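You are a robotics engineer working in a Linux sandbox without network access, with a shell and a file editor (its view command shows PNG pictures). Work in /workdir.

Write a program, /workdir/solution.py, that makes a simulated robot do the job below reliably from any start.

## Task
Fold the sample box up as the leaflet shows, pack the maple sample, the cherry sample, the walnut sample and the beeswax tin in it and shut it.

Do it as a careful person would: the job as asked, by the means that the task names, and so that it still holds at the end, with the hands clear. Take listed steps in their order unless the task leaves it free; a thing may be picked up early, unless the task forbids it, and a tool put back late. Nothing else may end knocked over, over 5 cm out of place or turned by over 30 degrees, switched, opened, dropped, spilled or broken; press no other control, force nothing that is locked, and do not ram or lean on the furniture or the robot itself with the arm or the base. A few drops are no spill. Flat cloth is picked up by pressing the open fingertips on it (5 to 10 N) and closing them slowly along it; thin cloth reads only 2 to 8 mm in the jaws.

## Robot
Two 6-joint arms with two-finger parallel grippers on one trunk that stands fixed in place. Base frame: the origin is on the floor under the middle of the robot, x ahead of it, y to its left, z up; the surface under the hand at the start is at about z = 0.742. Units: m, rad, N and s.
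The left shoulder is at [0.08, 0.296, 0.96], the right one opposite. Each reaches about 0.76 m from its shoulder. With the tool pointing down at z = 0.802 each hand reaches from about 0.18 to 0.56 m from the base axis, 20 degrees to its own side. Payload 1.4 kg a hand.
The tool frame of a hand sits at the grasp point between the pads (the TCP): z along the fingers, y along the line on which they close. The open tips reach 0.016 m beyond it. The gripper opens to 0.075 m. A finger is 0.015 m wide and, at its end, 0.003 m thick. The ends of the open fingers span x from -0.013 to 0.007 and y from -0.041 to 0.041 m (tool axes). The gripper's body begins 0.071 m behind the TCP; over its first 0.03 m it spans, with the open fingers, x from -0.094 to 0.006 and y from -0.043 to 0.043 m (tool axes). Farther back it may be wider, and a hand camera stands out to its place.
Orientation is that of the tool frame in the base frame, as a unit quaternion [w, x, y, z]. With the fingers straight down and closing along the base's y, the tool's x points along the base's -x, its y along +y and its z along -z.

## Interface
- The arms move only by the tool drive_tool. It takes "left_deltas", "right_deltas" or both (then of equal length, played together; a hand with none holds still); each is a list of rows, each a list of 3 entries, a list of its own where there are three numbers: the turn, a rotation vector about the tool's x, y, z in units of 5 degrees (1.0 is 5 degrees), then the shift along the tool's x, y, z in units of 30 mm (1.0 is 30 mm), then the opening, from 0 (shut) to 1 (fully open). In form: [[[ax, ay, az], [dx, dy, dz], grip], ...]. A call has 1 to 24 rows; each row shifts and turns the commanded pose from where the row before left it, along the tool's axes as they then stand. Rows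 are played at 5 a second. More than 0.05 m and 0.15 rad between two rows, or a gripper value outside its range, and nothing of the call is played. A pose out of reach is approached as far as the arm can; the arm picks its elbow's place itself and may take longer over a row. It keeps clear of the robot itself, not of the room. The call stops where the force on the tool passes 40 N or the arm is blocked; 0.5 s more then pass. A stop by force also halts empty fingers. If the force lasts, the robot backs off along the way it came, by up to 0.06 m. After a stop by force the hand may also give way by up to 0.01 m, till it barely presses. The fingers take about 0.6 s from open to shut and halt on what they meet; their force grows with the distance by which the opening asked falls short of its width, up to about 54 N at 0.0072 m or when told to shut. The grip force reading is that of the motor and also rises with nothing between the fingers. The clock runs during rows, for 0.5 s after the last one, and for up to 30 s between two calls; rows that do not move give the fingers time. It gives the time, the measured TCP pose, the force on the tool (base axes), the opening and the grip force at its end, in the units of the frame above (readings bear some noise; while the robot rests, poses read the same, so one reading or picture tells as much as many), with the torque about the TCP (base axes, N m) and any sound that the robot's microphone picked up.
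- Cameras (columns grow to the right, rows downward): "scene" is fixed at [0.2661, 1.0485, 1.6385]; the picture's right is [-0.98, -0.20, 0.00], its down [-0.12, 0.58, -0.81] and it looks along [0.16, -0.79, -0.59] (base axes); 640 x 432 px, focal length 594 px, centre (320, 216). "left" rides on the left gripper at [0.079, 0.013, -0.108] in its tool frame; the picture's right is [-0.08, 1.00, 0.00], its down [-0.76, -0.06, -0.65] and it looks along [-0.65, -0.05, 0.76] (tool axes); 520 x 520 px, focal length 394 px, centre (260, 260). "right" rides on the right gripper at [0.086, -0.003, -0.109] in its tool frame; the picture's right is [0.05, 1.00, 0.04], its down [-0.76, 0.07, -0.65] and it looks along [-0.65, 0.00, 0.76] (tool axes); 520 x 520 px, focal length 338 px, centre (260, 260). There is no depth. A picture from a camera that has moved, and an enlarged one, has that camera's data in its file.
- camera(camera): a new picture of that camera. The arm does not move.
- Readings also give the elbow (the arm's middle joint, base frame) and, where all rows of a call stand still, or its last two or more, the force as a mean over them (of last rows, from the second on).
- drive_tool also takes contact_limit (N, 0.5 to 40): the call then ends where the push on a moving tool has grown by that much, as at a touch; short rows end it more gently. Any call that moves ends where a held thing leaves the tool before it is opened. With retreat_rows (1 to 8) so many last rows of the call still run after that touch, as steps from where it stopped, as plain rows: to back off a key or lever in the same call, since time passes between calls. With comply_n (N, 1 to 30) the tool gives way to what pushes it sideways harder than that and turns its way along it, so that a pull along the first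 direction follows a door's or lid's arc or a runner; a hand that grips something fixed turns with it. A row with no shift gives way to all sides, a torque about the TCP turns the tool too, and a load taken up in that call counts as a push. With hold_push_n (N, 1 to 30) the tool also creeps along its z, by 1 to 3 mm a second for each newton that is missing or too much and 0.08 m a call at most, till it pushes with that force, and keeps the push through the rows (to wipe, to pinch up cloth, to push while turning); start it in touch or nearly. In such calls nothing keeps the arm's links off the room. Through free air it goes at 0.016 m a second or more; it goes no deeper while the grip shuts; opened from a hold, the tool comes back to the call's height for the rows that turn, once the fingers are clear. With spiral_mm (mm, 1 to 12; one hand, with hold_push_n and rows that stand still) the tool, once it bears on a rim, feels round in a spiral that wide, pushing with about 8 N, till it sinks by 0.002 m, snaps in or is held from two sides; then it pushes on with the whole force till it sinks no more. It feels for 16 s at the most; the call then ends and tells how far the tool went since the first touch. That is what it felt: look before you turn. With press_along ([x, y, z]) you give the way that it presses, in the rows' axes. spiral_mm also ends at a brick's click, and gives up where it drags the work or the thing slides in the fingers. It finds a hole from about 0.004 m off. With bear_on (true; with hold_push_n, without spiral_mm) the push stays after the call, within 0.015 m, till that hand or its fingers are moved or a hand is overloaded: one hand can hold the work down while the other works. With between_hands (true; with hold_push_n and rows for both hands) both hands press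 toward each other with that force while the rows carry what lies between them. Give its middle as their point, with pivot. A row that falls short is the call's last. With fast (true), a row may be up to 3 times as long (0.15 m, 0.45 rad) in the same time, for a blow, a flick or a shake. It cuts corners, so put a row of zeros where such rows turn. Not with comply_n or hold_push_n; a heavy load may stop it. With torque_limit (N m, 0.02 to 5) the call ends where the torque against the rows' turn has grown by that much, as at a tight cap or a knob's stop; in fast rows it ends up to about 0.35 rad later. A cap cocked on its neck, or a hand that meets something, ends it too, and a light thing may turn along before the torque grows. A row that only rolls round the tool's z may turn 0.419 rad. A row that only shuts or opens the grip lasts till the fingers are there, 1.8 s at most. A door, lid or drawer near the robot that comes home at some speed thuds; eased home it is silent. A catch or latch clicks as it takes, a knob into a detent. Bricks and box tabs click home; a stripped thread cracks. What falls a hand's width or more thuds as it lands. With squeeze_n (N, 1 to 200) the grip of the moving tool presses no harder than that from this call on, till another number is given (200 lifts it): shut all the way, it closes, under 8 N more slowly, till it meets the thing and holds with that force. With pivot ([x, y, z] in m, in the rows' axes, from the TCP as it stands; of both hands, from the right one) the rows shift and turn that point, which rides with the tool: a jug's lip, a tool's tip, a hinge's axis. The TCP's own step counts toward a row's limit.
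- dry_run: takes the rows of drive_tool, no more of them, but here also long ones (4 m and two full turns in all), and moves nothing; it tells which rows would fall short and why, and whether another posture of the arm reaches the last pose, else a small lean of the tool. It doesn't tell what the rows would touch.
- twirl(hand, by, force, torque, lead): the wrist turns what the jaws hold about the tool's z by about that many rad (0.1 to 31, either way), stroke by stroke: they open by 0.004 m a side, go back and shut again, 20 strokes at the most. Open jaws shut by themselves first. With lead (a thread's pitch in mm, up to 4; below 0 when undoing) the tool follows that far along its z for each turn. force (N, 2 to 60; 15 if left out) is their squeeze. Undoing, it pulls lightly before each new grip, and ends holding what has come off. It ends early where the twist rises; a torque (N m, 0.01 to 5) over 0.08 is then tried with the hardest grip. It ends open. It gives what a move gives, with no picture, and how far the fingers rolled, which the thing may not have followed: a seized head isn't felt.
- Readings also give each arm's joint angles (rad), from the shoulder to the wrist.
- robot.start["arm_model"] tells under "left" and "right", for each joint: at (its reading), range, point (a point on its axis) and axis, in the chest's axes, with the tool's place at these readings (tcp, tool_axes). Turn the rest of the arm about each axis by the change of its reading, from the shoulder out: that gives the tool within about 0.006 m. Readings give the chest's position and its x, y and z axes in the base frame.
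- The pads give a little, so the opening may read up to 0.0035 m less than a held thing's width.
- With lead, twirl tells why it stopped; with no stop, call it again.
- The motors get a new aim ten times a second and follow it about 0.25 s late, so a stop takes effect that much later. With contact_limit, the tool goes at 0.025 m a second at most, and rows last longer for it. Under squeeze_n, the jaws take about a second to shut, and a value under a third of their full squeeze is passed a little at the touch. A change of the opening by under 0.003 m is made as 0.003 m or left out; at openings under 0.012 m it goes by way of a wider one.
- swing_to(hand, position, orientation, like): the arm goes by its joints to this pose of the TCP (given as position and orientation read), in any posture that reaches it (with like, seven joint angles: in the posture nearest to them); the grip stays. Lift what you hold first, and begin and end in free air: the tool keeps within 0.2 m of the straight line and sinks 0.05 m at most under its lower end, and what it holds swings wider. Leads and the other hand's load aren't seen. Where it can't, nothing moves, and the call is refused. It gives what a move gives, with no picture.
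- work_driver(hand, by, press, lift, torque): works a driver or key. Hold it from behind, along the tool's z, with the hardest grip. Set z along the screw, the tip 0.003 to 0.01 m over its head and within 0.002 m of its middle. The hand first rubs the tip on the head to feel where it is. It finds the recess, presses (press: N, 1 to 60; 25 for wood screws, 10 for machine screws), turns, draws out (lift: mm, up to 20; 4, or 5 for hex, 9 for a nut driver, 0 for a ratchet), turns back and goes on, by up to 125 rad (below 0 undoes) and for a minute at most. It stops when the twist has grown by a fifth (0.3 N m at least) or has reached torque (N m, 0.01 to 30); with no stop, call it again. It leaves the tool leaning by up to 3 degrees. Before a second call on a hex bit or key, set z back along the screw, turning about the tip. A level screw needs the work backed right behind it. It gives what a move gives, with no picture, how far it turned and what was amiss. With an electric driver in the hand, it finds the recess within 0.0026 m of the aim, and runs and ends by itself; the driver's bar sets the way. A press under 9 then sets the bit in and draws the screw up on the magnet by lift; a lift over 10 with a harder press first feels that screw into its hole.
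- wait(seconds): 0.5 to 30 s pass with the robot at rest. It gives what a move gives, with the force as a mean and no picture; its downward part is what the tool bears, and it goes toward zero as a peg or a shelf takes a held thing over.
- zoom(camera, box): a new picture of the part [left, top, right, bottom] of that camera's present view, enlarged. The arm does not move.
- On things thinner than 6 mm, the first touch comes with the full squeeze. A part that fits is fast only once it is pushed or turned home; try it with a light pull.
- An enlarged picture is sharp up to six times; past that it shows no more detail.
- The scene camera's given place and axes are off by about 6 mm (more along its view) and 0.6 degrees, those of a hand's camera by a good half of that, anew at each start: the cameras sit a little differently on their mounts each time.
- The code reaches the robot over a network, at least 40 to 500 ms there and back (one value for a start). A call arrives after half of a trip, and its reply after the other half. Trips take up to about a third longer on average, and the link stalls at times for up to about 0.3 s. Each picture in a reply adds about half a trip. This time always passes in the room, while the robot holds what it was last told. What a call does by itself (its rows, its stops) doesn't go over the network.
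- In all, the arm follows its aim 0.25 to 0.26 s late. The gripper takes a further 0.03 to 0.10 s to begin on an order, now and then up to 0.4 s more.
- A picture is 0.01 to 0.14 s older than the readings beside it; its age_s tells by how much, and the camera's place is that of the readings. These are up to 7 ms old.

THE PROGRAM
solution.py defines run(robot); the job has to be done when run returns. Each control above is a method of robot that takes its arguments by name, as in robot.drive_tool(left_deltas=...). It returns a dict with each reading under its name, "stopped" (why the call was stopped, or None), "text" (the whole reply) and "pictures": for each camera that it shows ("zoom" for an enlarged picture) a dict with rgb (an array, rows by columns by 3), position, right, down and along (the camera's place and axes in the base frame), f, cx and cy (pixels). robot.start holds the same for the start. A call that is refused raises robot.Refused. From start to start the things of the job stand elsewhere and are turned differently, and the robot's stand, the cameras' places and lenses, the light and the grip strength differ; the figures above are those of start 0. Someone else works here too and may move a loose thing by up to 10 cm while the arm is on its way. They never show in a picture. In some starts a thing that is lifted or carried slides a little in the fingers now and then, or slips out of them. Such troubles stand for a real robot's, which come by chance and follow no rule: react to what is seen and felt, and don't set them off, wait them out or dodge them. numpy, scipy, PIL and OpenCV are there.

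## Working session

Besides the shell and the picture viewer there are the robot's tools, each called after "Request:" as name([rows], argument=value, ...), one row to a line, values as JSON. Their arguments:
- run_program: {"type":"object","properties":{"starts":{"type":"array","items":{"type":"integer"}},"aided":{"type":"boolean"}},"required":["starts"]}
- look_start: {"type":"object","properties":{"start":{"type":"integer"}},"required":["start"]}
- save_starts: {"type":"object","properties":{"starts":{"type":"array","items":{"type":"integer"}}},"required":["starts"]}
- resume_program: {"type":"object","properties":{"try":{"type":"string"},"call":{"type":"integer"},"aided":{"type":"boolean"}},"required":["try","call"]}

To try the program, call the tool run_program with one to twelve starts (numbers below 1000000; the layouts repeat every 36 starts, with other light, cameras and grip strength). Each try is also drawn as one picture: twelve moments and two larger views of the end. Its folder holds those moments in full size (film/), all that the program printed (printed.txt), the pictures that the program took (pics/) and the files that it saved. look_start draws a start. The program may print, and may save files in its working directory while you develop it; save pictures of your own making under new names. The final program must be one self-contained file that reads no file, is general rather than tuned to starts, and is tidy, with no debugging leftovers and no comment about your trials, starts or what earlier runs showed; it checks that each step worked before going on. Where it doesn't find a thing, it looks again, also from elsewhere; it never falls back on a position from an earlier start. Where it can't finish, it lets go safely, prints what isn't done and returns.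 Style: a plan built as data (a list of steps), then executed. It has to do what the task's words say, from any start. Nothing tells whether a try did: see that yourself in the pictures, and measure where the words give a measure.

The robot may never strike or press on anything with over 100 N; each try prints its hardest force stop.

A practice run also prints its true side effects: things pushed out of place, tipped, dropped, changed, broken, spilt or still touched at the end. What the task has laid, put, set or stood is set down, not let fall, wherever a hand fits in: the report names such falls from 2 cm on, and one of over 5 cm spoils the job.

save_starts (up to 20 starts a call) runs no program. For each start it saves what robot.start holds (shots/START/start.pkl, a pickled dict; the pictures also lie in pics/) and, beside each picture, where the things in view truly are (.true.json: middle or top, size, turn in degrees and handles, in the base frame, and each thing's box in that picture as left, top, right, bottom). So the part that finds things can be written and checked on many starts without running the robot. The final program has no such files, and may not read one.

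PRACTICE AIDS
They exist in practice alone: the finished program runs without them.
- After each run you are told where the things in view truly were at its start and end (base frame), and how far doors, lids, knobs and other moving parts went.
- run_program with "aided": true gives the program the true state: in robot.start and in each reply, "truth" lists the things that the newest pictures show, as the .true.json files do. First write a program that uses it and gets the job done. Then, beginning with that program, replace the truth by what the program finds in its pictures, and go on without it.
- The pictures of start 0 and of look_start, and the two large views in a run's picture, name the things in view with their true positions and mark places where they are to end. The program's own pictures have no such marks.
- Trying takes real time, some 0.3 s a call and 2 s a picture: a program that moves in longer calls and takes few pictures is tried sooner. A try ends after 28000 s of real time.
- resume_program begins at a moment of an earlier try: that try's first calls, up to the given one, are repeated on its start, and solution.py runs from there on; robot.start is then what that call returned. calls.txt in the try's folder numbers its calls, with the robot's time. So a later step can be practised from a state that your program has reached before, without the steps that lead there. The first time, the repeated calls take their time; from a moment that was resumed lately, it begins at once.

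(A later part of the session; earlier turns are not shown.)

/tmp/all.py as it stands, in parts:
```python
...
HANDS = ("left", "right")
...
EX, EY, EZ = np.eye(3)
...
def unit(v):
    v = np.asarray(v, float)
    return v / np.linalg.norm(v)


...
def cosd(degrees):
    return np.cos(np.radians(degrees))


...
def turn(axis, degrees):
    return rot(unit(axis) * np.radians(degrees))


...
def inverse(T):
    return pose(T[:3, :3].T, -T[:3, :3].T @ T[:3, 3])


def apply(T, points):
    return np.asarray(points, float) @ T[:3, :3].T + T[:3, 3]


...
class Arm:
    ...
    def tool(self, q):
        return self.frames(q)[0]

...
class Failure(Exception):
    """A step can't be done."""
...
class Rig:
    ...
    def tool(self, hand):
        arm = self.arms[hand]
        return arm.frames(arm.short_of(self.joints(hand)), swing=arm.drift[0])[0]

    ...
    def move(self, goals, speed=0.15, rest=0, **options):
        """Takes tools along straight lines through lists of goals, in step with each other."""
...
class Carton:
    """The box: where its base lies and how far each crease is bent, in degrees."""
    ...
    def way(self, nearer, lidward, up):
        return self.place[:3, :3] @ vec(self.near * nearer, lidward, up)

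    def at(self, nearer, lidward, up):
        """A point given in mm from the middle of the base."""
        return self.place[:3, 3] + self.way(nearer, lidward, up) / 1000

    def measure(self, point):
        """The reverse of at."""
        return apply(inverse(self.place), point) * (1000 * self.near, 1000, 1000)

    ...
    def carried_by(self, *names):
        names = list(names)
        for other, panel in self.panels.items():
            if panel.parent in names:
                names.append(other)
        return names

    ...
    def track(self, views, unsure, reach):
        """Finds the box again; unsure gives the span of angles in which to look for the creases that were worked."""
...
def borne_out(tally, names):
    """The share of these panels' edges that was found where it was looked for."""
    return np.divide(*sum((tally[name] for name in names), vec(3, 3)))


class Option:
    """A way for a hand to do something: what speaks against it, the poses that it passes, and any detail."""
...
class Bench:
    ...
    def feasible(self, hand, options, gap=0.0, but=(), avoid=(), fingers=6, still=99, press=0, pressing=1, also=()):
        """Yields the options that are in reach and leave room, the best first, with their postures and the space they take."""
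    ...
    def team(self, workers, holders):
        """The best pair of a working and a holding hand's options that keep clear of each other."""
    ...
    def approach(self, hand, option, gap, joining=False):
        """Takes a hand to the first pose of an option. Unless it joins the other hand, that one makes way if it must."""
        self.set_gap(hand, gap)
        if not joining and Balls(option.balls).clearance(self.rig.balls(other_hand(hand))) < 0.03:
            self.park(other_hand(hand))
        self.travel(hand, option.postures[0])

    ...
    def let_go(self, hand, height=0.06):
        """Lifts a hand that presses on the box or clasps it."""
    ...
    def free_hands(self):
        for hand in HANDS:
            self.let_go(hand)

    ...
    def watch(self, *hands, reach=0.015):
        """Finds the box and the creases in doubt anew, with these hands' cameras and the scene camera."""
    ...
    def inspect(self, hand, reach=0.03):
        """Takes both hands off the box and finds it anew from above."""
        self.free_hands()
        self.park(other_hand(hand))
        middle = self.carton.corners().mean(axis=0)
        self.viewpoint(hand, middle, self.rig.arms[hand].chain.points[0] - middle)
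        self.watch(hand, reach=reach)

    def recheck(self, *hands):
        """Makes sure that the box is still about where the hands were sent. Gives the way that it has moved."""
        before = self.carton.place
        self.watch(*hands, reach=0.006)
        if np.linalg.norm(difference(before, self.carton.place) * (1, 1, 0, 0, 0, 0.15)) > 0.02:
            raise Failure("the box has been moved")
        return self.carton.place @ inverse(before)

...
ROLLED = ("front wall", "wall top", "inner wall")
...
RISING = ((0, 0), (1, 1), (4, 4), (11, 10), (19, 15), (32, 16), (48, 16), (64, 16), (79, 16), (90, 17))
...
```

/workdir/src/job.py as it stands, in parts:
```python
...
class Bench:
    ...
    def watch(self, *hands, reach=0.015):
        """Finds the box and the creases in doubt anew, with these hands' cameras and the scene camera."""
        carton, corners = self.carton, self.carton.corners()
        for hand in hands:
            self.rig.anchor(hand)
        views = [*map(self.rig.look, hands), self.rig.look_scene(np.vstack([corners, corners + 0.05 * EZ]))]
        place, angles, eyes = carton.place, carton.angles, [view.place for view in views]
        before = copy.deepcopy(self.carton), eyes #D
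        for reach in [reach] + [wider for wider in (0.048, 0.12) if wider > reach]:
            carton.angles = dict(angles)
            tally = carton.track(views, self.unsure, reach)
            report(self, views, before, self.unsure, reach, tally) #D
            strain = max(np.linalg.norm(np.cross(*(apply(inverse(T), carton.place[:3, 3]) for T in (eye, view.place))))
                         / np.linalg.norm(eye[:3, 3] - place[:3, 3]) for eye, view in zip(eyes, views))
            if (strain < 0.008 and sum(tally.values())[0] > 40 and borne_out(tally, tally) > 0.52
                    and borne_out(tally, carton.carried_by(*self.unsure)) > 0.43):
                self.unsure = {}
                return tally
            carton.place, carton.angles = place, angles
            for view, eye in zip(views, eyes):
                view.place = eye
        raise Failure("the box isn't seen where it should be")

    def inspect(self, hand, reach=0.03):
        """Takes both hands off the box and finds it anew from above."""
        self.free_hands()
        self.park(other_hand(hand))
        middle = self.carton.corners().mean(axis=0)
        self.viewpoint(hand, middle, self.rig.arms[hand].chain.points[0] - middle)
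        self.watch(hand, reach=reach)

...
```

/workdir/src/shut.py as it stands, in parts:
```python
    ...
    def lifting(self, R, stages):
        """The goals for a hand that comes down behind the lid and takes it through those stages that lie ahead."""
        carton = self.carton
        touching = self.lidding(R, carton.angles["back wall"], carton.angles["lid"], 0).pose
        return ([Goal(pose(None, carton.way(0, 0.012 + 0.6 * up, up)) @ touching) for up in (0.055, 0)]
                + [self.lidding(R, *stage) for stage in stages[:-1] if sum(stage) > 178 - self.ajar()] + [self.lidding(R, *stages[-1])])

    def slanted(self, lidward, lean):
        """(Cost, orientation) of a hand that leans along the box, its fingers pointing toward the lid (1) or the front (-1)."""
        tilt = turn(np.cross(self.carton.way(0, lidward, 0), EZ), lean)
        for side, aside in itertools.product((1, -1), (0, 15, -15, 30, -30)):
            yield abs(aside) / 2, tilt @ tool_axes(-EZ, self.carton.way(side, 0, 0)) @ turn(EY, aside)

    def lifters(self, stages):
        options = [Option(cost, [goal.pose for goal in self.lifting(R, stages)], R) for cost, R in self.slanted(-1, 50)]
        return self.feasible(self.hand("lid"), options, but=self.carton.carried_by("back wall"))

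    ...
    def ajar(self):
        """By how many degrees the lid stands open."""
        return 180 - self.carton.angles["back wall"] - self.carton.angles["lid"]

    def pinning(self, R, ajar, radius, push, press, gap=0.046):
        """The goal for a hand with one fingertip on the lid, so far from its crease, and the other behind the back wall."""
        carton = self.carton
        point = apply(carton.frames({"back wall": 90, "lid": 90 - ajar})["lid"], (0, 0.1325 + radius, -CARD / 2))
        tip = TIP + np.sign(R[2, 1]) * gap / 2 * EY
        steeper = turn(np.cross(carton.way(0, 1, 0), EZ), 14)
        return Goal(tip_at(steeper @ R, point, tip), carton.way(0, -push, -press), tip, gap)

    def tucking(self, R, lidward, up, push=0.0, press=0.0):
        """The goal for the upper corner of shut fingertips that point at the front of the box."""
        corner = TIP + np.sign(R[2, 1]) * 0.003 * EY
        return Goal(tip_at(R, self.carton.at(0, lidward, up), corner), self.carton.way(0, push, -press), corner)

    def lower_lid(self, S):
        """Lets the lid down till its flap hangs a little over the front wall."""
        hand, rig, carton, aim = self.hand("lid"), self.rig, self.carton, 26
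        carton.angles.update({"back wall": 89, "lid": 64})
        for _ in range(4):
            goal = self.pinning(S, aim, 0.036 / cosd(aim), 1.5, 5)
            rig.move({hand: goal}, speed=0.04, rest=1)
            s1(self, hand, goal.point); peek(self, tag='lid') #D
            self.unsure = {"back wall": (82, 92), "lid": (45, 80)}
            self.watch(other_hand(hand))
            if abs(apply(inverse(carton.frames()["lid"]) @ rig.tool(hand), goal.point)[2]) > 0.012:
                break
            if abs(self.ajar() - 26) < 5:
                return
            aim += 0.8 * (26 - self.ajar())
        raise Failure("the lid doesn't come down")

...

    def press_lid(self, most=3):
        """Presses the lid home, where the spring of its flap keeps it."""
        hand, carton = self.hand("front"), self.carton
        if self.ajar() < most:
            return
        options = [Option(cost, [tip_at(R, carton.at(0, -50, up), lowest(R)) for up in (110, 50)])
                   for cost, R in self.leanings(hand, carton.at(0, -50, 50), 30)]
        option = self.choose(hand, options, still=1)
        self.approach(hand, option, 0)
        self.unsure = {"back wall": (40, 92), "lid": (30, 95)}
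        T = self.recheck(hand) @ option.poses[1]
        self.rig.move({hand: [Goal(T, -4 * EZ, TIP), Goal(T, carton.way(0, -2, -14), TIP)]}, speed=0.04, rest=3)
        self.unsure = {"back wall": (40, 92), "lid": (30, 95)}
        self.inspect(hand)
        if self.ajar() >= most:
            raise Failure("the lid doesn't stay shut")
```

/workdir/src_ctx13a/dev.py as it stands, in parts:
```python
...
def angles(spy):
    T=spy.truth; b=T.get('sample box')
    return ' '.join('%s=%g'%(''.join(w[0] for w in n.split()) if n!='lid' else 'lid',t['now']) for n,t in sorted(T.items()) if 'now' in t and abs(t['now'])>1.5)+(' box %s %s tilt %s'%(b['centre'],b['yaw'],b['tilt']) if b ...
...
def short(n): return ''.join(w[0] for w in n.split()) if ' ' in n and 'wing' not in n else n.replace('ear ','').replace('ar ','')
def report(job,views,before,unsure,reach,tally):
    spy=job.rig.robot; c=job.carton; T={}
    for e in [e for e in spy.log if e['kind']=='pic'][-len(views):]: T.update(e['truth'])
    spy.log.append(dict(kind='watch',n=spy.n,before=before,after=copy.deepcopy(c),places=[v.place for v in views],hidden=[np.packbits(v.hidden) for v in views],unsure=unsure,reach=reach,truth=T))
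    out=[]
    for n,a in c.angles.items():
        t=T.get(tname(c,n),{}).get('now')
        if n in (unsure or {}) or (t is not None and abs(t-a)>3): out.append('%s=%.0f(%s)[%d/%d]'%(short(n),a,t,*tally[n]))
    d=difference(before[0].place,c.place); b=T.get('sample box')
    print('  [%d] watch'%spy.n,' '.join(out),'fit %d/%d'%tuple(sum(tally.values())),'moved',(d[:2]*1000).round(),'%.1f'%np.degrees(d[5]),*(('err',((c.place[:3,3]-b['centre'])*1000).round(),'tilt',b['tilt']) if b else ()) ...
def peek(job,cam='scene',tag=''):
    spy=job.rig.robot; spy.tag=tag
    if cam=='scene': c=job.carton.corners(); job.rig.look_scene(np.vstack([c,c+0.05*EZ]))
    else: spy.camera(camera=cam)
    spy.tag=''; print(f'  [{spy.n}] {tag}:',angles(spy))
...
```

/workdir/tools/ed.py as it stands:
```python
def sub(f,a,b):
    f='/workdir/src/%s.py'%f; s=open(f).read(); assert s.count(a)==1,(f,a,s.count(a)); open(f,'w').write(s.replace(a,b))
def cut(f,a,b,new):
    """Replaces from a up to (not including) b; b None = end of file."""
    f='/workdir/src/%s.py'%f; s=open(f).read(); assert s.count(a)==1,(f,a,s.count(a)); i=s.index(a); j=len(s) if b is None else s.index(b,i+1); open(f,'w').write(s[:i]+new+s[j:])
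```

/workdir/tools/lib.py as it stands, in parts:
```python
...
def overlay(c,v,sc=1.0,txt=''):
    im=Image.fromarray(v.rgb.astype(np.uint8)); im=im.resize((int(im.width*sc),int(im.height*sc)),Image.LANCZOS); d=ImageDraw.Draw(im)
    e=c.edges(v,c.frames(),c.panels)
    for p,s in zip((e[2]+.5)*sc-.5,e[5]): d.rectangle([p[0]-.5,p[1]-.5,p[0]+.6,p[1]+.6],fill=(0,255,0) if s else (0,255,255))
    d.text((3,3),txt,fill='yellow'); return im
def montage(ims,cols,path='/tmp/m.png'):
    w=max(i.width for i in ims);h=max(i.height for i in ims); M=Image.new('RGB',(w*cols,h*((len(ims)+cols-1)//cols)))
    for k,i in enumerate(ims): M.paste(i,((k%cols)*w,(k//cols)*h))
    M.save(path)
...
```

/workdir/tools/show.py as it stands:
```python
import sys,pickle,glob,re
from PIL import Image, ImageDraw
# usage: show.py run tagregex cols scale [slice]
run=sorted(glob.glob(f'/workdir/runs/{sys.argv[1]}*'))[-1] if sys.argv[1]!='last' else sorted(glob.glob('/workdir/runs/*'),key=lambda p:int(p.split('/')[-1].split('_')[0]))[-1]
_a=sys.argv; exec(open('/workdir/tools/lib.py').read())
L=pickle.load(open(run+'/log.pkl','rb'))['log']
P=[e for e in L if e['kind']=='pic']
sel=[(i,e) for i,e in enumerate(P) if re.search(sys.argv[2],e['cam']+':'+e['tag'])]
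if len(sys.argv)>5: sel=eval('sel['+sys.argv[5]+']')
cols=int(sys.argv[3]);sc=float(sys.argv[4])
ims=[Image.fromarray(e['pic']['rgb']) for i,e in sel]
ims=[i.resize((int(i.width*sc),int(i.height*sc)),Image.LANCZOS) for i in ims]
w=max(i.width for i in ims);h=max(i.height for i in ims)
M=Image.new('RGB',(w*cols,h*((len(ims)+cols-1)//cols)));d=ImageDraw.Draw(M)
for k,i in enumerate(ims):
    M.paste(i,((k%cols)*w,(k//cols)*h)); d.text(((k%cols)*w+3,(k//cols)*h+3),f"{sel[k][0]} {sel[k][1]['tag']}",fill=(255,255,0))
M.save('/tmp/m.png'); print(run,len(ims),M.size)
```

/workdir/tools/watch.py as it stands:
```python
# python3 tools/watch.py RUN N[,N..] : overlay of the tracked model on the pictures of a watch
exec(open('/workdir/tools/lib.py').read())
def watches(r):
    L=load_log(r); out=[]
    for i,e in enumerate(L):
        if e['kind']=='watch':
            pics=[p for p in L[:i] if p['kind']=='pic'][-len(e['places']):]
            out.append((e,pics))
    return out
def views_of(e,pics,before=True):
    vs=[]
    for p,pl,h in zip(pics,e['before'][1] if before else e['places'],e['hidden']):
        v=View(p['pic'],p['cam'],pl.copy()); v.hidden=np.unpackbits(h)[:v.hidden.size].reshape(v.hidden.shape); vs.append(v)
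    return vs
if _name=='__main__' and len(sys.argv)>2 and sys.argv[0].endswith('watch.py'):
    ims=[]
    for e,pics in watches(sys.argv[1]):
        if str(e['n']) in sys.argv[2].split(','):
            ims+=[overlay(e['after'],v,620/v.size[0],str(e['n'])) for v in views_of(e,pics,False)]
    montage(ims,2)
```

Request:
resume_program(try="114_start39", call=716, aided=true)

```text
start 39: the program ran to its end; ended at 1850 s after 34 calls; force stops 0; side effects: none; picture: runs/115_start39/film.png
truly, at the start (base frame, m): sample box middle [0.487, -0.193, 0.746], turned 19.0 degrees; maple sample middle [0.481, 0.333, 0.754], turned 123.0 degrees; sample box inside top [0.486, -0.191, 0.748], turned 19.0 degrees; cherry sample middle [0.578, 0.221, 0.754], turned -177.0 degrees; walnut sample middle [0.741, 0.145, 0.754], turned -32.0 degrees; beeswax tin middle [0.567, -0.548, 0.755], turned 15.0 degrees; sample box left side middle [0.371, -0.233, 0.746], turned to 0.0 degrees (shut 90.0, open 0.0); sample box left front ear middle [0.406, -0.335, 0.746], turned to -0.0 degrees (shut 90.0, open 0.0); sample box left back ear middle [0.336, -0.132, 0.746], turned to 0.0 degrees (shut 90.0, open 0.0); sample box front wall middle [0.522, -0.295, 0.746], turned to -0.0 degrees (shut 90.0, open 0.0); sample box back wall middle [0.452, -0.092, 0.746], turned to -0.0 degrees (shut 90.0, open 0.0); sample box wall top middle [0.531, -0.322, 0.746], turned to -0.0 degrees (shut 90.0, open 0.0); sample box left lid wing middle [0.312, -0.029, 0.746], turned to 0.0 degrees (shut 90.0, open 0.0); sample box inner wall middle [0.54, -0.349, 0.746], turned to -0.0 degrees (shut 90.0, open 0.0); sample box lid middle [0.418, 0.005, 0.746], turned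 to 0.0 degrees (shut 90.0, open 0.0); sample box right side middle [0.602, -0.153, 0.746], turned to 0.0 degrees (shut 90.0, open 0.0)
truly, at the end (base frame, m): sample box middle [0.407, -0.016, 0.746], turned 5.0 degrees; maple sample middle [0.382, -0.061, 0.757], turned -177.0 degrees; sample box inside top [0.407, -0.015, 0.748], turned 5.0 degrees; cherry sample middle [0.381, -0.02, 0.757], turned -177.0 degrees; walnut sample middle [0.401, 0.037, 0.757], turned 5.0 degrees; beeswax tin middle [0.462, -0.025, 0.758], turned 111.0 degrees; sample box lid flap middle [0.402, 0.043, 0.948], turned to 36.3 degrees (shut 90.0, open 0.0); sample box wall top middle [0.414, -0.095, 0.798], turned to 80.9 degrees (shut 90.0, open 0.0); sample box left lid wing middle [0.31, 0.05, 0.859], turned to 93.3 degrees (shut 90.0, open 0.0); sample box left front ear middle [0.348, -0.1, 0.771], turned to 89.6 degrees (shut 90.0, open 0.0); sample box inner wall middle [0.414, -0.091, 0.773], turned to 98.2 degrees (shut 90.0, open 0.0); sample box front wall middle [0.415, -0.098, 0.772], turned to 89.5 degrees (shut 90.0, open 0.0); sample box lid middle [0.399, 0.078, 0.86], turned to 53.2 degrees (shut 90.0, open 0.0); sample box left side middle [0.312, -0.025, 0.772], turned to 91.4 degrees (shut 90.0, open 0.0); sample box right lid wing middle [0.492, 0.066, 0.859], turned to 91.2 degrees (shut 90.0, open 0.0); sample box left back ear middle [0.333, 0.056, 0.771], turned to 89.1 degrees (shut 90.0, open 0.0)
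truly, parts that move: sample box left side turns from 90 (shut) to 0 (open) degrees: 0 at the start, 0 to 91.5 on the way, 91.4 at the end; sample box left front ear turns from 90 (shut) to 0 (open) degrees: -0 at the start, -0 to 89.6 on the way, 89.6 at the end; sample box left back ear turns from 90 (shut) to 0 (open) degrees: 0 at the start, 0 to 90.1 on the way, 89.1 at the end; sample box front wall turns from 90 (shut) to 0 (open) degrees: -0 at the start, -0 to 89.6 on the way, 89.5 at the end; sample box back wall turns from 90 (shut) to 0 (open) degrees: -0 at the start, -0 to 90.5 on the way, 71.3 at the end; sample box wall top turns from 90 (shut) to 0 (open) degrees: -0 at the start, -0 to 80.9 on the way, 80.9 at the end; sample box left lid wing turns from 90 (shut) to 0 (open) degrees: 0 at the start, 0 to 93.3 on the way, 93.3 at the end; sample box inner wall turns from 90 (shut) to 0 (open) degrees: -0 at the start, -0 to 98.3 on the way, 98.2 at the end
ailure("the box isn't seen where it should be")
sol.Failure: the box isn't seen where it should be
```

```bash
cd /workdir && ./o2 200 190 | grep -v -E ' cost |items|put |packed|CHECK' ; python3 tools/show.py 115 'lid' 6 0.5
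```

```text
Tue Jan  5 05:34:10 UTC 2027
/workdir/runs/115_start39
STEP 31 bring the lid over and tuck its flap in
  [724] watch  fit 554/753 moved [1. 1.] -0.2 err [-6.  1.  3.] tilt 0
     l aim [ 0.  54.3 77.5] is [ 1.3 53.5 73.5] F [3.3 2.1 5.8] push [ 0.3 -0.2 -3.8] g46.3
     r aim [ -0.  -76.1  54.9] is [ -1.8 -77.7  53.6] F [ 1.1 -1.9  9.1] push [-0.1  1.6 -9.7] g0.0
  [729] lid: bw=90.5 lbe=90.1 llw=93.3 lid=50.1 lf=46.5 rbe=90.4 box [0.408, -0.013, 0.746] 5.0 tilt 0
     l aim [-0.  46.2 69.9] is [ 1.5 48.4 65. ] F [1.2 1.  4.5] push [-0.1 -1.1 -4.3] g46.3
  [733] lid: bw=90.5 lbe=90.1 llw=93.3 lid=66.4 lf=46.5 rbe=90.4 rlw=91.2 box [0.408, -0.013, 0.746] 5.0 tilt 0
  [735] watch bw=93(90.5)[14/15] lid=63(66.4)[24/24] fit 143/188 moved [-1. -5.] 0.2 err [-7. -4.  3.] tilt 0
    2.8 r aim [ -0.  -84.2  84.5] is [  1.2 -77.5  86.1] F [5.6 0.1 0.3] push [ 0.3 -0.2  0.3] g0.0
     l aim [ 0.2 53.  65. ] is [ 0.7 50.8 60.6] F [0.2 2.2 4.3] push [-0.  -0.6 -2.9] g46.3
  [737] lid: bw=90.5 lbe=90.1 llw=93.3 lid=74.3 lf=46.5 rbe=90.4 box [0.408, -0.013, 0.746] 5.0 tilt 0
    4.0 r aim [ -0.  -71.6  69.5] is [  0.7 -66.4  72.4] F [-0.3 -1.7  1.8] push [-0.1  2.1 -0.5] g0.0
     l aim [ 0.2 53.  65. ] is [ 1.1 50.5 58.1] F [0.6 1.7 1.4] push [-0.  -1.1 -1.9] g46.1
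  [739] lid: bw=86.8 lbe=89.5 llw=93.3 lid=84.3 lf=49.5 rbe=89.6 box [0.407, -0.012, 0.746] 5.0 tilt 0
    4.0 r aim [  0.  -75.1  60. ] is [  2.6 -66.3  61.7] F [0.7 0.4 0.7] push [-0.   0.8  0. ] g0.0
     l aim [ 0.2 53.  50.9] is [ 1.  49.1 51.6] F [-0.4  1.2 20.1] push [ -0.2  -2.1 -17.8] g47.0
  [741] lid: bw=88.2 lbe=89.5 llw=93.3 lid=88.8 lf=25.2 rbe=89.5 box [0.407, -0.012, 0.746] 5.0 tilt 0
  [744] lid: bw=71.3 lbe=89.1 llw=93.3 lid=57 lf=36.3 rbe=89.3 rlw=91.2 box [0.407, -0.016, 0.746] 5.0 tilt 0
  [746] lid: bw=71.3 lbe=89.1 llw=93.3 lid=57 lf=36.3 rbe=89.3 rlw=91.2 box [0.407, -0.016, 0.746] 5.0 tilt 0
  [750] watch bw=60(None)[0/9] lid=96(53.2)[4/36] flap=71(36.3)[31/43] fwing=72(91.2)[3/7] fit 138/306 moved [ -4. -17.] 0.5 err [-10. -18.   3.] tilt 0
  [750] watch bw=60(None)[0/9] lid=96(53.2)[4/36] flap=70(36.3)[31/43] fwing=72(91.2)[3/7] fit 139/307 moved [ -4. -17.] 0.5 err [-10. -18.   3.] tilt 0
  [750] watch bw=60(None)[0/9] lid=96(53.2)[4/36] flap=71(36.3)[31/43] fwing=72(91.2)[3/7] fit 138/306 moved [ -4. -17.] 0.5 err [-10. -18.   3.] tilt 0
Traceback (most recent call last):
  File "solution.py", line 2654, in run
  File "solution.py", line 2698, in main
  File "solution.py", line 2688, in steps
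  File "solution.py", line 2524, in tuck_flap
  File "solution.py", line 1475, in inspect
  File "solution.py", line 1467, in watch
sol.Failure: the box isn't seen where it should be
/workdir/runs/115_start39 7 (1920, 520)
```

View /tmp/m.png

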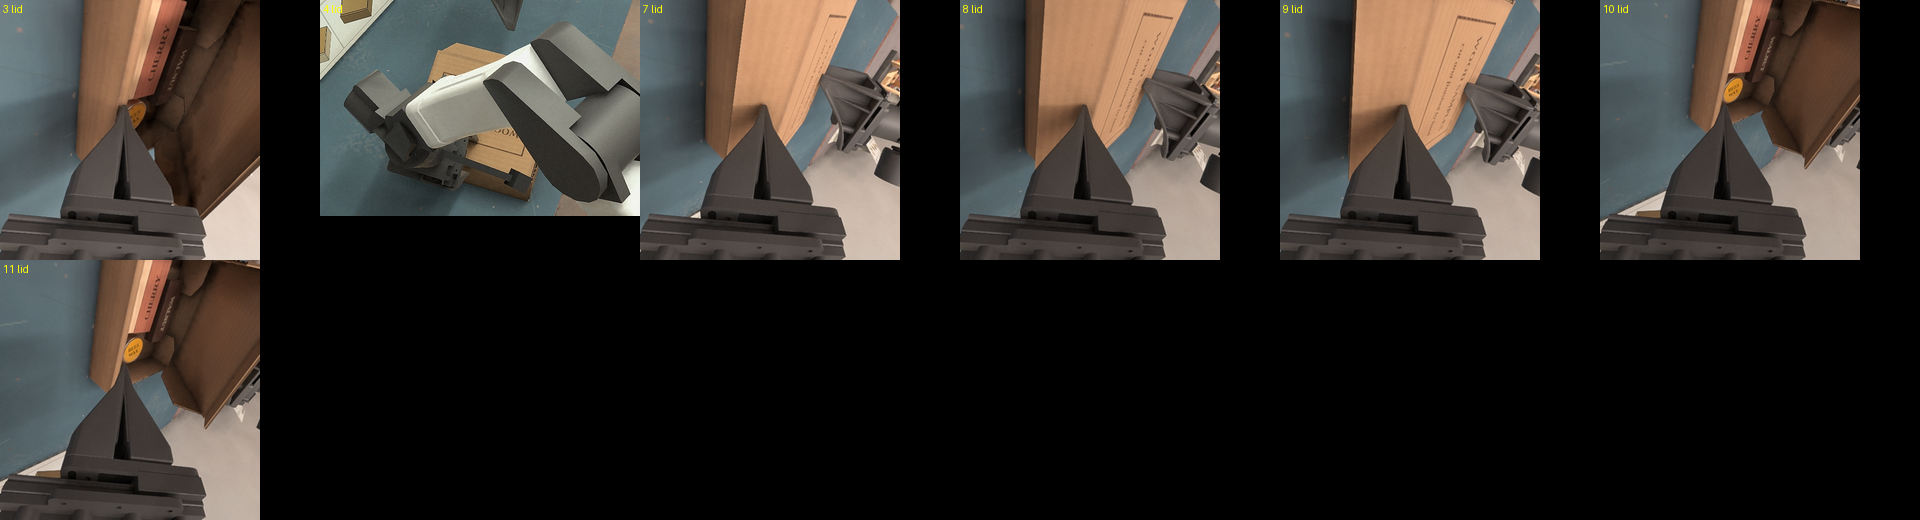

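```bash
cd /workdir
cat > /tmp/t.py <<'EOF'
_name='x'; exec(open('/workdir/tools/watch.py').read())
ims=[]
for r,n,tr in (('115',750,(71.3,53.2,36.3)),('113',753,(74.6,56.4,85.9))):
  e,pics=[w for w in watches(r) if w[0]['n']==n][0]
  for g,un in ((tr,{'back wall':(66,80),'lid':(45,65),'flap':(25,105)}),((88,90,88),{'back wall':(84,92),'lid':(72,95)}),((88,90,88),e['unsure'])):
    old=e['before'][0]; c=Carton(old.place); c.angles=dict(old.angles); c.locked=old.locked; c.angles.update(zip(('back wall','lid','flap'),g))
    vs=views_of(e,pics); t=time.time()
    sc=[]; s0=c.search
    def s1(v,name,spans):
        x=s0(v,name,spans); sc.append((name[:2],round(x,1),round(c.angles['back wall']),round(c.angles['lid']))); return x
    c.search=s1
    tally=c.track(vs,un,0.03)
    print(r,[round(c.angles[k]) for k in ('back wall','lid','flap')],sum(tally.values()),{k:tally[k].astype(int).tolist() for k in c.carried_by('back wall')},[s for s in sc if s[0] in('ba','li')],'%.1fs'%(time.time()-t),(c.place[:2,3]-old.place[:2,3])*1000)
    if r=='115' and g==tr: ims+=[overlay(c,v,620/v.size[0]) for v in vs]
montage(ims,2)
EOF
python3 /tmp/t.py
```

```text
115 [70, 60, 103] [151. 321.] {'back wall': [0, 41], 'lid': [0, 19], 'flap': [32, 47], 'near wing': [16, 35], 'far wing': [0, 1]} [('li', np.float64(-3.7), 66, 65), ('li', np.float64(-2.8), 74, 56), ('li', np.float64(-3.7), 66, 65), ('li', np.float64(-3.7), 66, 65), ('ba', np.float64(-6.5), 74, 56)] 4.7s [-8.97 -1.82]
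115 [86, 91, 87] [171. 414.] {'back wall': [5, 59], 'lid': [16, 36], 'flap': [3, 3], 'near wing': [8, 42], 'far wing': [11, 16]} [('li', np.float64(4.3), 84, 94), ('li', np.float64(4.3), 92, 85), ('li', np.float64(4.3), 84, 94), ('li', np.float64(4.3), 84, 94), ('ba', np.float64(-1.1), 84, 94)] 1.4s [ -3.42 -21.58]
115 [60, 96, 71] [139. 306.] {'back wall': [0, 9], 'lid': [4, 36], 'flap': [31, 43], 'near wing': [29, 54], 'far wing': [3, 7]} [('li', np.float64(-2.3), 34, 94), ('li', np.float64(0.4), 60, 95), ('li', np.float64(-2.5), 50, 79), ('li', np.float64(-2.6), 42, 95), ('ba', np.float64(0.3), 60, 95)] 6.6s [ -4.1  -17.07]
113 [65, 67, 94] [136. 304.] {'back wall': [0, 36], 'lid': [0, 22], 'flap': [9, 22], 'near wing': [17, 35], 'far wing': [0, 0]} [('li', np.float64(-5.7), 66, 65), ('li', np.float64(-5.2), 74, 60), ('li', np.float64(-5.7), 66, 65), ('li', np.float64(-5.7), 66, 65), ('ba', np.float64(-9.0), 66, 65)] 4.2s [-8.95  4.72]
113 [93, 83, 88] [150. 335.] {'back wall': [0, 56], 'lid': [39, 65], 'flap': [26, 26], 'near wing': [2, 2], 'far wing': [8, 11]} [('li', np.float64(1.2), 87, 87), ('li', np.float64(-0.9), 84, 94), ('li', np.float64(-0.9), 84, 94), ('li', np.float64(-0.9), 84, 94), ('ba', np.float64(-4.9), 87, 87)] 1.4s [-7.15  4.06]
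113 [54, 54, 88] [246. 406.] {'back wall': [24, 28], 'lid': [15, 19], 'flap': [52, 76], 'near wing': [18, 57], 'far wing': [21, 21]} [('li', np.float64(-3.0), 52, 56), ('li', np.float64(-3.8), 63, 95), ('li', np.float64(-8.5), 30, 76), ('li', np.float64(-7.3), 38, 70), ('ba', np.float64(-1.5), 52, 56)] 3.3s [-7.45  5.89]
```

View /tmp/m.png

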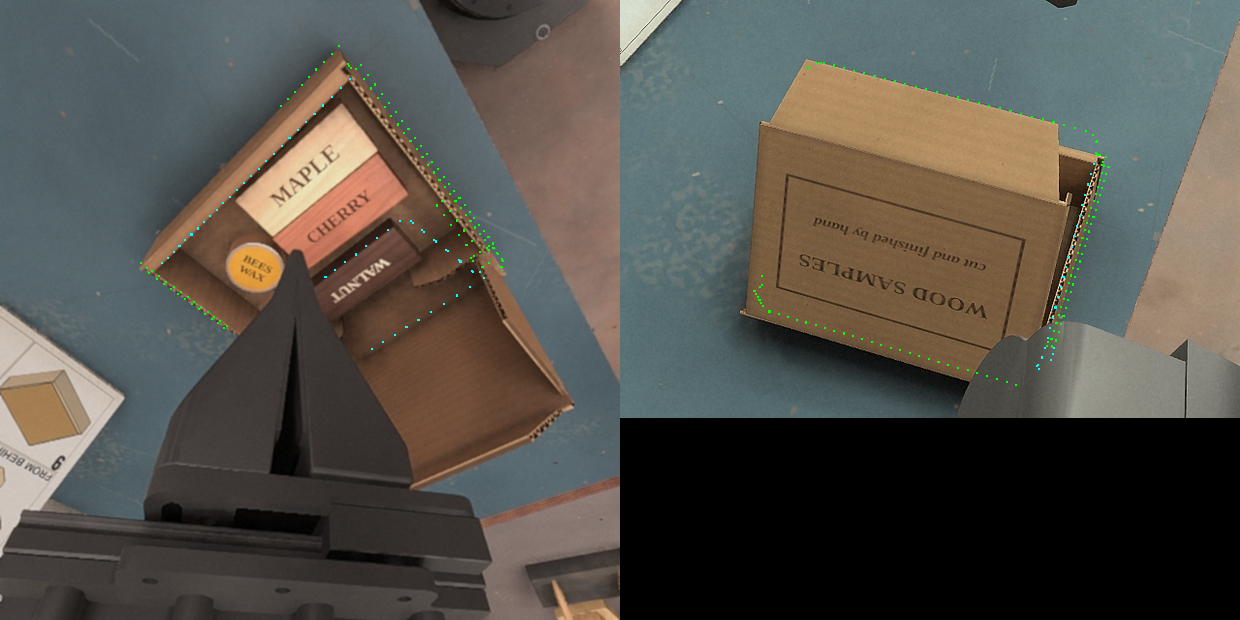

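```bash
cd /workdir && cat > /tmp/e.py <<'EOF'
exec(open('/workdir/tools/ed.py').read())
cut('job','        place, angles, eyes = carton.place','    def inspect(','''        halfway = {name: np.mean(span) for name, span in self.unsure.items()}
        for reach in [reach] + [wider for wider in (0.048, 0.12) if wider > reach]:
            best, found = 0.52, None
            for guess in ({}, halfway)[:1 + bool(halfway)]:
                trial, looks = copy.copy(carton), [*map(copy.copy, views)]
                trial.angles = {**carton.angles, **guess}
                tally = trial.track(looks, self.unsure, reach)
                report(self, looks, (copy.deepcopy(carton), [view.place for view in views]), self.unsure, reach, tally, trial) #D
                strain = max(np.linalg.norm(np.cross(*(unit(apply(inverse(eye.place), trial.place[:3, 3])) for eye in pair)))
                             for pair in zip(views, looks))
                if (strain < 0.027 and sum(tally.values())[0] > 40 and borne_out(tally, tally) > best
                        and borne_out(tally, carton.carried_by(*self.unsure)) > 0.43):
                    best, found = borne_out(tally, tally), (trial, looks)
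                if best > 0.68:
                    break
            if found:
                carton.place, carton.angles, self.unsure = found[0].place, found[0].angles, {}
                return found[1]
        raise Failure("the box isn't seen where it should be")

''')
sub('job','''strain = max(np.linalg.norm(np.cross(*(unit(apply(inverse(eye.place), trial.place[:3, 3])) for eye in pair)))
                             for pair in zip(views, looks))
                if (strain < 0.027''','''strain = max(np.linalg.norm(np.cross(*(apply(inverse(eye.place), trial.place[:3, 3]) for eye in (view, look))))
                             / np.linalg.norm((view.place - trial.place)[:3, 3]) for view, look in zip(views, looks))
                if (strain < 0.008''')
sub('dev','def report(job,views,before,unsure,reach,tally):\n    spy=job.rig.robot; c=job.carton; T={}','def report(job,views,before,unsure,reach,tally,c):\n    spy=job.rig.robot; T={}')
cut('shut','    def lower_lid(self','    def press_lid(','''    def guide_flap(self, R, S):
        """Bends the hanging flap in by its edge, a little harder each time, till the other hand can press it down behind the front wall."""
        hand, holder, rig, carton, push = self.hand("front"), self.hand("lid"), self.rig, self.carton, 3.5

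        def work(*stages):
            """Gives how far in the guiding fingers have got, and how high the pressing one still is."""
            goals = {hand: [self.tucking(R, lidward, 58, force) for lidward, force, _, _ in stages],
                     holder: [self.pinning(S, ajar, 0.036 / cosd(ajar), max(force, 1.5), press) for _, force, ajar, press in stages]}
            rig.move(goals, speed=0.03, rest=1)
            s1(self, hand, goals[hand][-1].point, '%.1f' % push); s1(self, holder, goals[holder][-1].point); peek(self, hand, 'lid') #D
            guide, presser = (carton.measure(apply(rig.tool(side), way[-1].point)) for side, way in goals.items())
            return guide[1], presser[2]

        work((-116, 0, 27, 5), (-100, 0.5, 27, 5), (-85, 2.8, 27, 5))
        for _ in range(8):
            short = -71 - work((-70, push, 25, 5))[0]
            if short < 0 and work((-69, push, 12, 14), (-69, push, 0, 22))[1] < 57:
                rig.move({hand: [self.tucking(R, -80, 62), self.tucking(R, -116, 90)], holder: self.pinning(S, 0, 0.036, 2, 20)}, speed=0.08)
                return
            push += np.clip(0.3 * short, 0.6, 1.5)
        raise Failure("the flap doesn't go in")

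    def tuck_flap(self):
        """Brings the lid over with one hand; the other steadies the box, then guides the flap in behind the front wall."""
        hand, holder, rig, carton = self.hand("front"), self.hand("lid"), self.rig, self.carton
        stages, steeper = (*RISING, (90, 30), (90, 45)), turn(np.cross(carton.way(0, -1, 0), EZ), 27)
        if self.ajar() < 13:
            return
        self.free_hands()
        options = [Option(cost, [self.tucking(*stage).pose for stage in ((R, -135, 115), (R, -74, 57), (steeper @ R, -69, 58))], R)
                   for cost, R in self.slanted(1, 45)]
        lifter, option = self.team(self.lifters(stages), self.feasible(hand, options, but=ROLLED, still=1))
        R, S = option.detail, lifter.detail
        self.approach(holder, lifter, 0)
        self.approach(hand, option, 0, joining=True)
        self.recheck(*HANDS)
        rig.move({hand: [self.tucking(R, -74, *stage) for stage in ((64,), (56,), (57, 1.5, 10))]}, speed=0.06)
        self.unsure = {"back wall": (12, 92), "lid": (5, 95), "flap": (20, 100)}
        rig.move({holder: [*self.lifting(S, stages), self.pinning(S, 42, 0.08, 0.8, 2.5, 0), self.pinning(S, 42, 0.038, 1.5, 5)]}, speed=0.06)
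        rig.move({holder: self.pinning(S, 34, 0.039, 1.5, 5)}, speed=0.04)
        rig.move({hand: [self.tucking(R, -74, 57), self.tucking(R, -84, 62), self.tucking(R, -116, 60), self.tucking(steeper @ R, -116, 58)]}, speed=0.1)
        self.guide_flap(steeper @ R, S)
        carton.angles.update({"back wall": 88, "lid": 90, "flap": 88})
        self.let_go(holder); peek(self, hand, 'lid'); rig.robot.wait(seconds=20); peek(self, hand, 'lid') #D
        self.inspect(hand)
        if self.ajar() >= 13:
            raise Failure("the flap doesn't stay behind the front wall")

''')
EOF
python3 /tmp/e.py && grep -n 'watch(' src/*.py | grep '=' | grep -v 'reach=' ; ./mk d2
```

```text
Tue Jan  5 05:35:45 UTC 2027
```

Request:
resume_program(try="114_start39", call=716, aided=true)

```text
start 39: the program ran to its end; ended at 1856 s after 39 calls; force stops 0; side effects: none; picture: runs/116_start39/film.png
truly, at the start (base frame, m): sample box middle [0.487, -0.193, 0.746], turned 19.0 degrees; maple sample middle [0.481, 0.333, 0.754], turned 123.0 degrees; sample box inside top [0.486, -0.191, 0.748], turned 19.0 degrees; cherry sample middle [0.578, 0.221, 0.754], turned -177.0 degrees; walnut sample middle [0.741, 0.145, 0.754], turned -32.0 degrees; beeswax tin middle [0.567, -0.548, 0.755], turned 15.0 degrees; sample box left side middle [0.371, -0.233, 0.746], turned to 0.0 degrees (shut 90.0, open 0.0); sample box left front ear middle [0.406, -0.335, 0.746], turned to -0.0 degrees (shut 90.0, open 0.0); sample box left back ear middle [0.336, -0.132, 0.746], turned to 0.0 degrees (shut 90.0, open 0.0); sample box front wall middle [0.522, -0.295, 0.746], turned to -0.0 degrees (shut 90.0, open 0.0); sample box back wall middle [0.452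, -0.092, 0.746], turned to -0.0 degrees (shut 90.0, open 0.0); sample box wall top middle [0.531, -0.322, 0.746], turned to -0.0 degrees (shut 90.0, open 0.0); sample box left lid wing middle [0.312, -0.029, 0.746], turned to 0.0 degrees (shut 90.0, open 0.0); sample box inner wall middle [0.54, -0.349, 0.746], turned to -0.0 degrees (shut 90.0, open 0.0); sample box lid middle [0.418, 0.005, 0.746], turned to 0.0 degrees (shut 90.0, open 0.0); sample box right side middle [0.602, -0.153, 0.746], turned to 0.0 degrees (shut 90.0, open 0.0)
truly, at the end (base frame, m): sample box middle [0.407, -0.014, 0.746], turned 5.0 degrees; maple sample middle [0.382, -0.063, 0.757], turned -175.0 degrees; sample box inside top [0.407, -0.012, 0.748], turned 5.0 degrees; cherry sample middle [0.381, -0.018, 0.757], turned -176.0 degrees; walnut sample middle [0.401, 0.038, 0.757], turned 5.0 degrees; beeswax tin middle [0.462, -0.023, 0.758], turned 111.0 degrees; sample box wall top middle [0.415, -0.092, 0.798], turned to 80.9 degrees (shut 90.0, open 0.0); sample box left front ear middle [0.348, -0.098, 0.771], turned to 89.6 degrees (shut 90.0, open 0.0); sample box lid middle [0.407, -0.007, 0.794], turned to 94.8 degrees (shut 90.0, open 0.0); sample box inner wall middle [0.414, -0.089, 0.773], turned to 98.2 degrees (shut 90.0, open 0.0); sample box front wall middle [0.415, -0.096, 0.772], turned to 89.5 degrees (shut 90.0, open 0.0); sample box lid flap middle [0.414, -0.084, 0.77], turned to 85.0 degrees (shut 90.0, open 0.0); sample box left lid wing middle [0.316, -0.018, 0.774], turned to 93.3 degrees (shut 90.0, open 0.0); sample box left side middle [0.312, -0.023, 0.772], turned to 91.4 degrees (shut 90.0, open 0.0); sample box left back ear middle [0.333, 0.058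, 0.771], turned to 89.5 degrees (shut 90.0, open 0.0); sample box back wall middle [0.4, 0.068, 0.772], turned to 87.7 degrees (shut 90.0, open 0.0)
truly, parts that move: sample box left side turns from 90 (shut) to 0 (open) degrees: 0 at the start, 0 to 91.4 on the way, 91.4 at the end; sample box left front ear turns from 90 (shut) to 0 (open) degrees: -0 at the start, -0 to 89.6 on the way, 89.6 at the end; sample box left back ear turns from 90 (shut) to 0 (open) degrees: 0 at the start, 0 to 90.1 on the way, 89.5 at the end; sample box front wall turns from 90 (shut) to 0 (open) degrees: -0 at the start, -0 to 89.6 on the way, 89.5 at the end; sample box back wall turns from 90 (shut) to 0 (open) degrees: -0 at the start, -0 to 90.5 on the way, 87.7 at the end; sample box wall top turns from 90 (shut) to 0 (open) degrees: -0 at the start, -0 to 80.9 on the way, 80.9 at the end; sample box left lid wing turns from 90 (shut) to 0 (open) degrees: 0 at the start, 0 to 93.3 on the way, 93.3 at the end; sample box inner wall turns from 90 (shut) to 0 (open) degrees: -0 at the start, -0 to 98.3 on the way, 98.2 at the end
.2 lbe=89.5 lfe=89.6 llw=93.3 ls=91.4 lid=94.8 lf=85 wt=80.9 box [0.407, -0.014, 0.746] 5.0 tilt 0
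```

```bash
cd /workdir && ./o2 200 190 | grep -v -E ' cost |items|put |packed|CHECK' ; python3 tools/show.py 116 'lid' 6 0.5
```

```text
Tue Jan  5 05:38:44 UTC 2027
/workdir/runs/116_start39
STEP 31 bring the lid over and tuck its flap in
  [724] watch  fit 560/754 moved [1. 1.] -0.2 err [-6.  1.  3.] tilt 0
    3.5 r aim [ -0. -85.  58.] is [ -1.  -85.3  58.1] F [ 3.  -4.3 -0.7] push [-0.1  2.7 -0.2] g0.0
     l aim [-0.  46.2 70.7] is [ 1.7 48.4 67.2] F [0.4 3.7 6.6] push [-0.2 -2.8 -4.8] g46.3
  [732] lid: bw=90.5 lbe=90.1 lid=62.3 lf=64.9 rbe=90.4 rlw=91.2 box [0.408, -0.013, 0.746] 5.0 tilt 0
    3.5 r aim [ -0. -70.  58.] is [ -1.3 -71.8  56.5] F [ 1.9 -5.  -0.5] push [0.  3.6 0.4] g0.0
     l aim [-0.  46.1 69.1] is [ 2.  48.8 68.6] F [0.2 6.5 6.7] push [-0.6 -4.8 -6.2] g46.1
  [734] lid: bw=90.5 lbe=90.1 lid=59 lf=86.8 rbe=90.4 rlw=91.2 box [0.408, -0.014, 0.746] 5.0 tilt 0
    4.1 r aim [ -0. -70.  58.] is [ -1.3 -69.1  56.7] F [-1.1 -4.1 -1.1] push [0.1 3.6 0.8] g0.0
     l aim [-0.  46.1 69.1] is [ 2.  48.7 69. ] F [-0.2  7.4  7.1] push [-0.6 -5.5 -6.4] g46.3
  [736] lid: bw=90.5 lbe=90.1 lid=58.3 lf=90.7 rbe=90.4 rlw=91.2 box [0.408, -0.014, 0.746] 5.0 tilt 0
    4.1 r aim [ -0. -69.  58.] is [ -1.8 -69.9  56.4] F [-1.  -4.4 -2.6] push [0.2 3.9 0.8] g0.0
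     l aim [-0.  45.5 52.5] is [ 4.3 48.5 60.7] F [-0.5  6.7 27.9] push [ -0.7  -7.4 -24.8] g47.0
  [738] lid: bw=90.5 lbe=90.1 lid=62.6 lf=92.6 rbe=90.5 rlw=91.2 box [0.408, -0.014, 0.746] 5.0 tilt 0
    4.7 r aim [  0. -70.  58.] is [ -1.3 -66.   56.2] F [ 1.4 -3.  -0.4] push [0.1 3.7 1.7] g0.0
     l aim [ 0.  46.1 69.1] is [ 2.  46.2 68. ] F [0.7 5.2 4.7] push [-0.4 -4.6 -5.4] g46.3
  [740] lid: bw=90.5 lbe=90.1 lid=61.9 lf=98.7 rbe=90.5 rlw=91.2 box [0.408, -0.014, 0.746] 5.0 tilt 0
    4.7 r aim [ -0. -69.  58.] is [ -1.7 -65.7  54.5] F [ 1.6 -4.8 -2.3] push [0.1 3.5 2.2] g0.0
     l aim [-0.  45.5 52.5] is [ 2.8 46.6 62.9] F [ 1.   8.1 26.5] push [ -0.8  -7.9 -24.7] g47.0
  [742] lid: bw=90.5 lbe=90.1 lid=62.5 lf=100.2 rbe=90.5 rlw=91.2 box [0.408, -0.015, 0.746] 5.0 tilt 0
    5.3 r aim [  0. -70.  58.] is [ -1.3 -60.4  55.6] F [ 0.6 -2.2  0. ] push [0.2 2.6 2.1] g0.0
     l aim [ 0.  46.1 69.1] is [ 2.3 45.2 68.8] F [0.3 3.2 3. ] push [-0.6 -5.1 -5.2] g46.3
  [744] lid: bw=90.5 lbe=90.1 lid=61.7 lf=107.2 rbe=90.5 rlw=91.2 box [0.408, -0.015, 0.746] 5.0 tilt 0
    5.3 r aim [ -0. -69.  58.] is [ -1.4 -66.1  53.1] F [ 0.4 -4.9 -3.1] push [0.3 4.  2.9] g0.0
     l aim [-0.  45.5 52.5] is [ 3.  45.1 54.7] F [-1.2  4.7 26.6] push [ -0.4  -5.4 -22.1] g47.0
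  [746] lid: bw=88.3 lbe=90.1 lid=81.2 lf=108 rbe=90.5 rlw=91.2 box [0.408, -0.015, 0.746] 5.0 tilt 0
  [749] lid: bw=87.7 lbe=89.5 lid=94.8 lf=85 rbe=89.5 rlw=91.2 box [0.407, -0.014, 0.746] 5.0 tilt 0
  [751] lid: bw=87.7 lbe=89.5 lid=94.8 lf=85 rbe=89.5 rlw=91.2 box [0.407, -0.014, 0.746] 5.0 tilt 0
  [755] watch bw=90(87.7)[42/56] lid=86(94.8)[32/41] flap=76(85.0)[52/52] fit 286/424 moved [-7. -8.] 0.6 err [-11.  -6.   3.] tilt 0
  [755] watch bw=91(87.7)[41/55] lid=86(94.8)[31/37] flap=77(85.0)[24/24] fit 281/404 moved [-7. -8.] 0.6 err [-12.  -7.   3.] tilt 0
   (121 s) bw=87.7 lbe=89.5 llw=93.3 lid=94.8 lf=85 box [0.407, -0.014, 0.746] 5.0 tilt 0
STEP 32 press the lid shut
   (0 s) bw=87.7 lbe=89.5 llw=93.3 lid=94.8 lf=85 box [0.407, -0.014, 0.746] 5.0 tilt 0
/workdir/runs/116_start39 10 (1560, 520)
```

View /tmp/m.png

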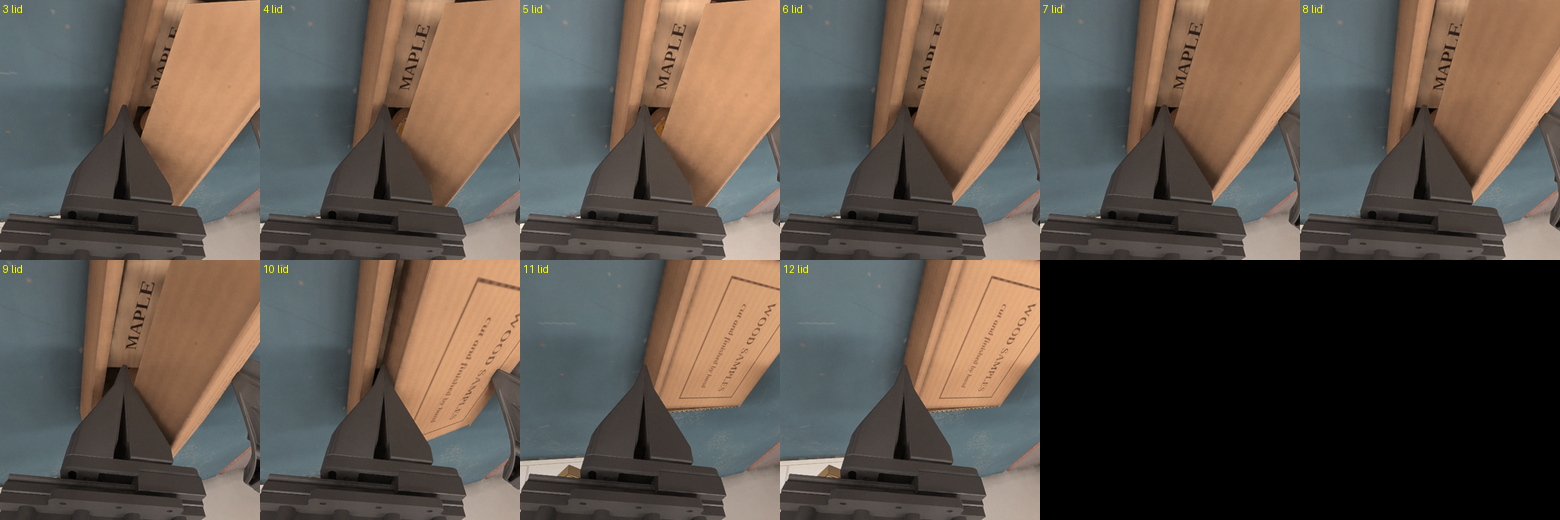

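```bash
cd /workdir
cat > /tmp/e.py <<'EOF'
exec(open('/workdir/tools/ed.py').read())
sub('shut','press, gap=0.046):','press, gap=0.07):')
sub('shut','''    def tucking(self, R, lidward, up, push=0.0, press=0.0):''','''    def tucking(self, R, lidward, up, push=0.0, press=0.0, nearer=0.0):''')
sub('shut','self.carton.at(0, lidward, up), corner)','self.carton.at(nearer, lidward, up), corner)')
cut('shut','        def work(*stages):','        raise Failure("the flap doesn\'t go in")','''        def work(*stages):
            """Gives how far in the guiding fingers have got, and how high the pressing one still is."""
            goals = {hand: [], holder: []}
            for (nearer, lidward, up), force, ajar, press in stages:
                goals[hand].append(self.tucking(R, lidward, up, force, 0, nearer))
                goals[holder].append(self.pinning(S, ajar, 0.055 / cosd(ajar), max(force, 1.5), press))
            rig.move(goals, speed=0.03, rest=1)
            s1(self, hand, goals[hand][-1].point, '%.1f' % push); s1(self, holder, goals[holder][-1].point); peek(self, hand, 'lid') #D
            guide, presser = (carton.measure(apply(rig.tool(side), way[-1].point)) for side, way in goals.items())
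            return guide[1], presser[2]

        work(((0, -116, 68), 0, 24, 3.2), ((0, -100, 68), 0.5, 24, 3.2), ((0, -85, 62), 2.8, 24, 4))
        for _ in range(8):
            short = -71.5 - work(((0, -70, 58), push, 24, 4.5))[0]
            if short < 0 and work(((15, -69, 58), push, 18, 9), ((40, -69, 58), push, 8, 17))[1] < 62:
                rig.move({hand: [self.tucking(R, -82, 60, 0, 0, 25), self.tucking(R, -116, 90)],
                          holder: self.pinning(S, 0, 0.055, 2, 15)}, speed=0.08)
                return
            push += np.clip(0.3 * short, 0.5, 1.5)
''')
sub('shut','''self.pinning(S, 42, 0.08, 0.8, 2.5, 0), self.pinning(S, 42, 0.038, 1.5, 5)]}, speed=0.06)
        rig.move({holder: self.pinning(S, 34, 0.039, 1.5, 5)}, speed=0.04)''','''self.pinning(S, 43, 0.105, 0.8, 1.6, 0),
                           self.pinning(S, 42, 0.062, 1, 3), self.pinning(S, 33, 0.062, 1.2, 3)]}, speed=0.06)''')
sub('shut','self.tucking(steeper @ R, -116, 58)','self.tucking(steeper @ R, -116, 68)')
sub('shut','def press_lid(self, most=3)','def press_lid(self, most=6)')
EOF
python3 /tmp/e.py && ./mk d2
```

```text
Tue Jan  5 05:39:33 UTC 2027
```

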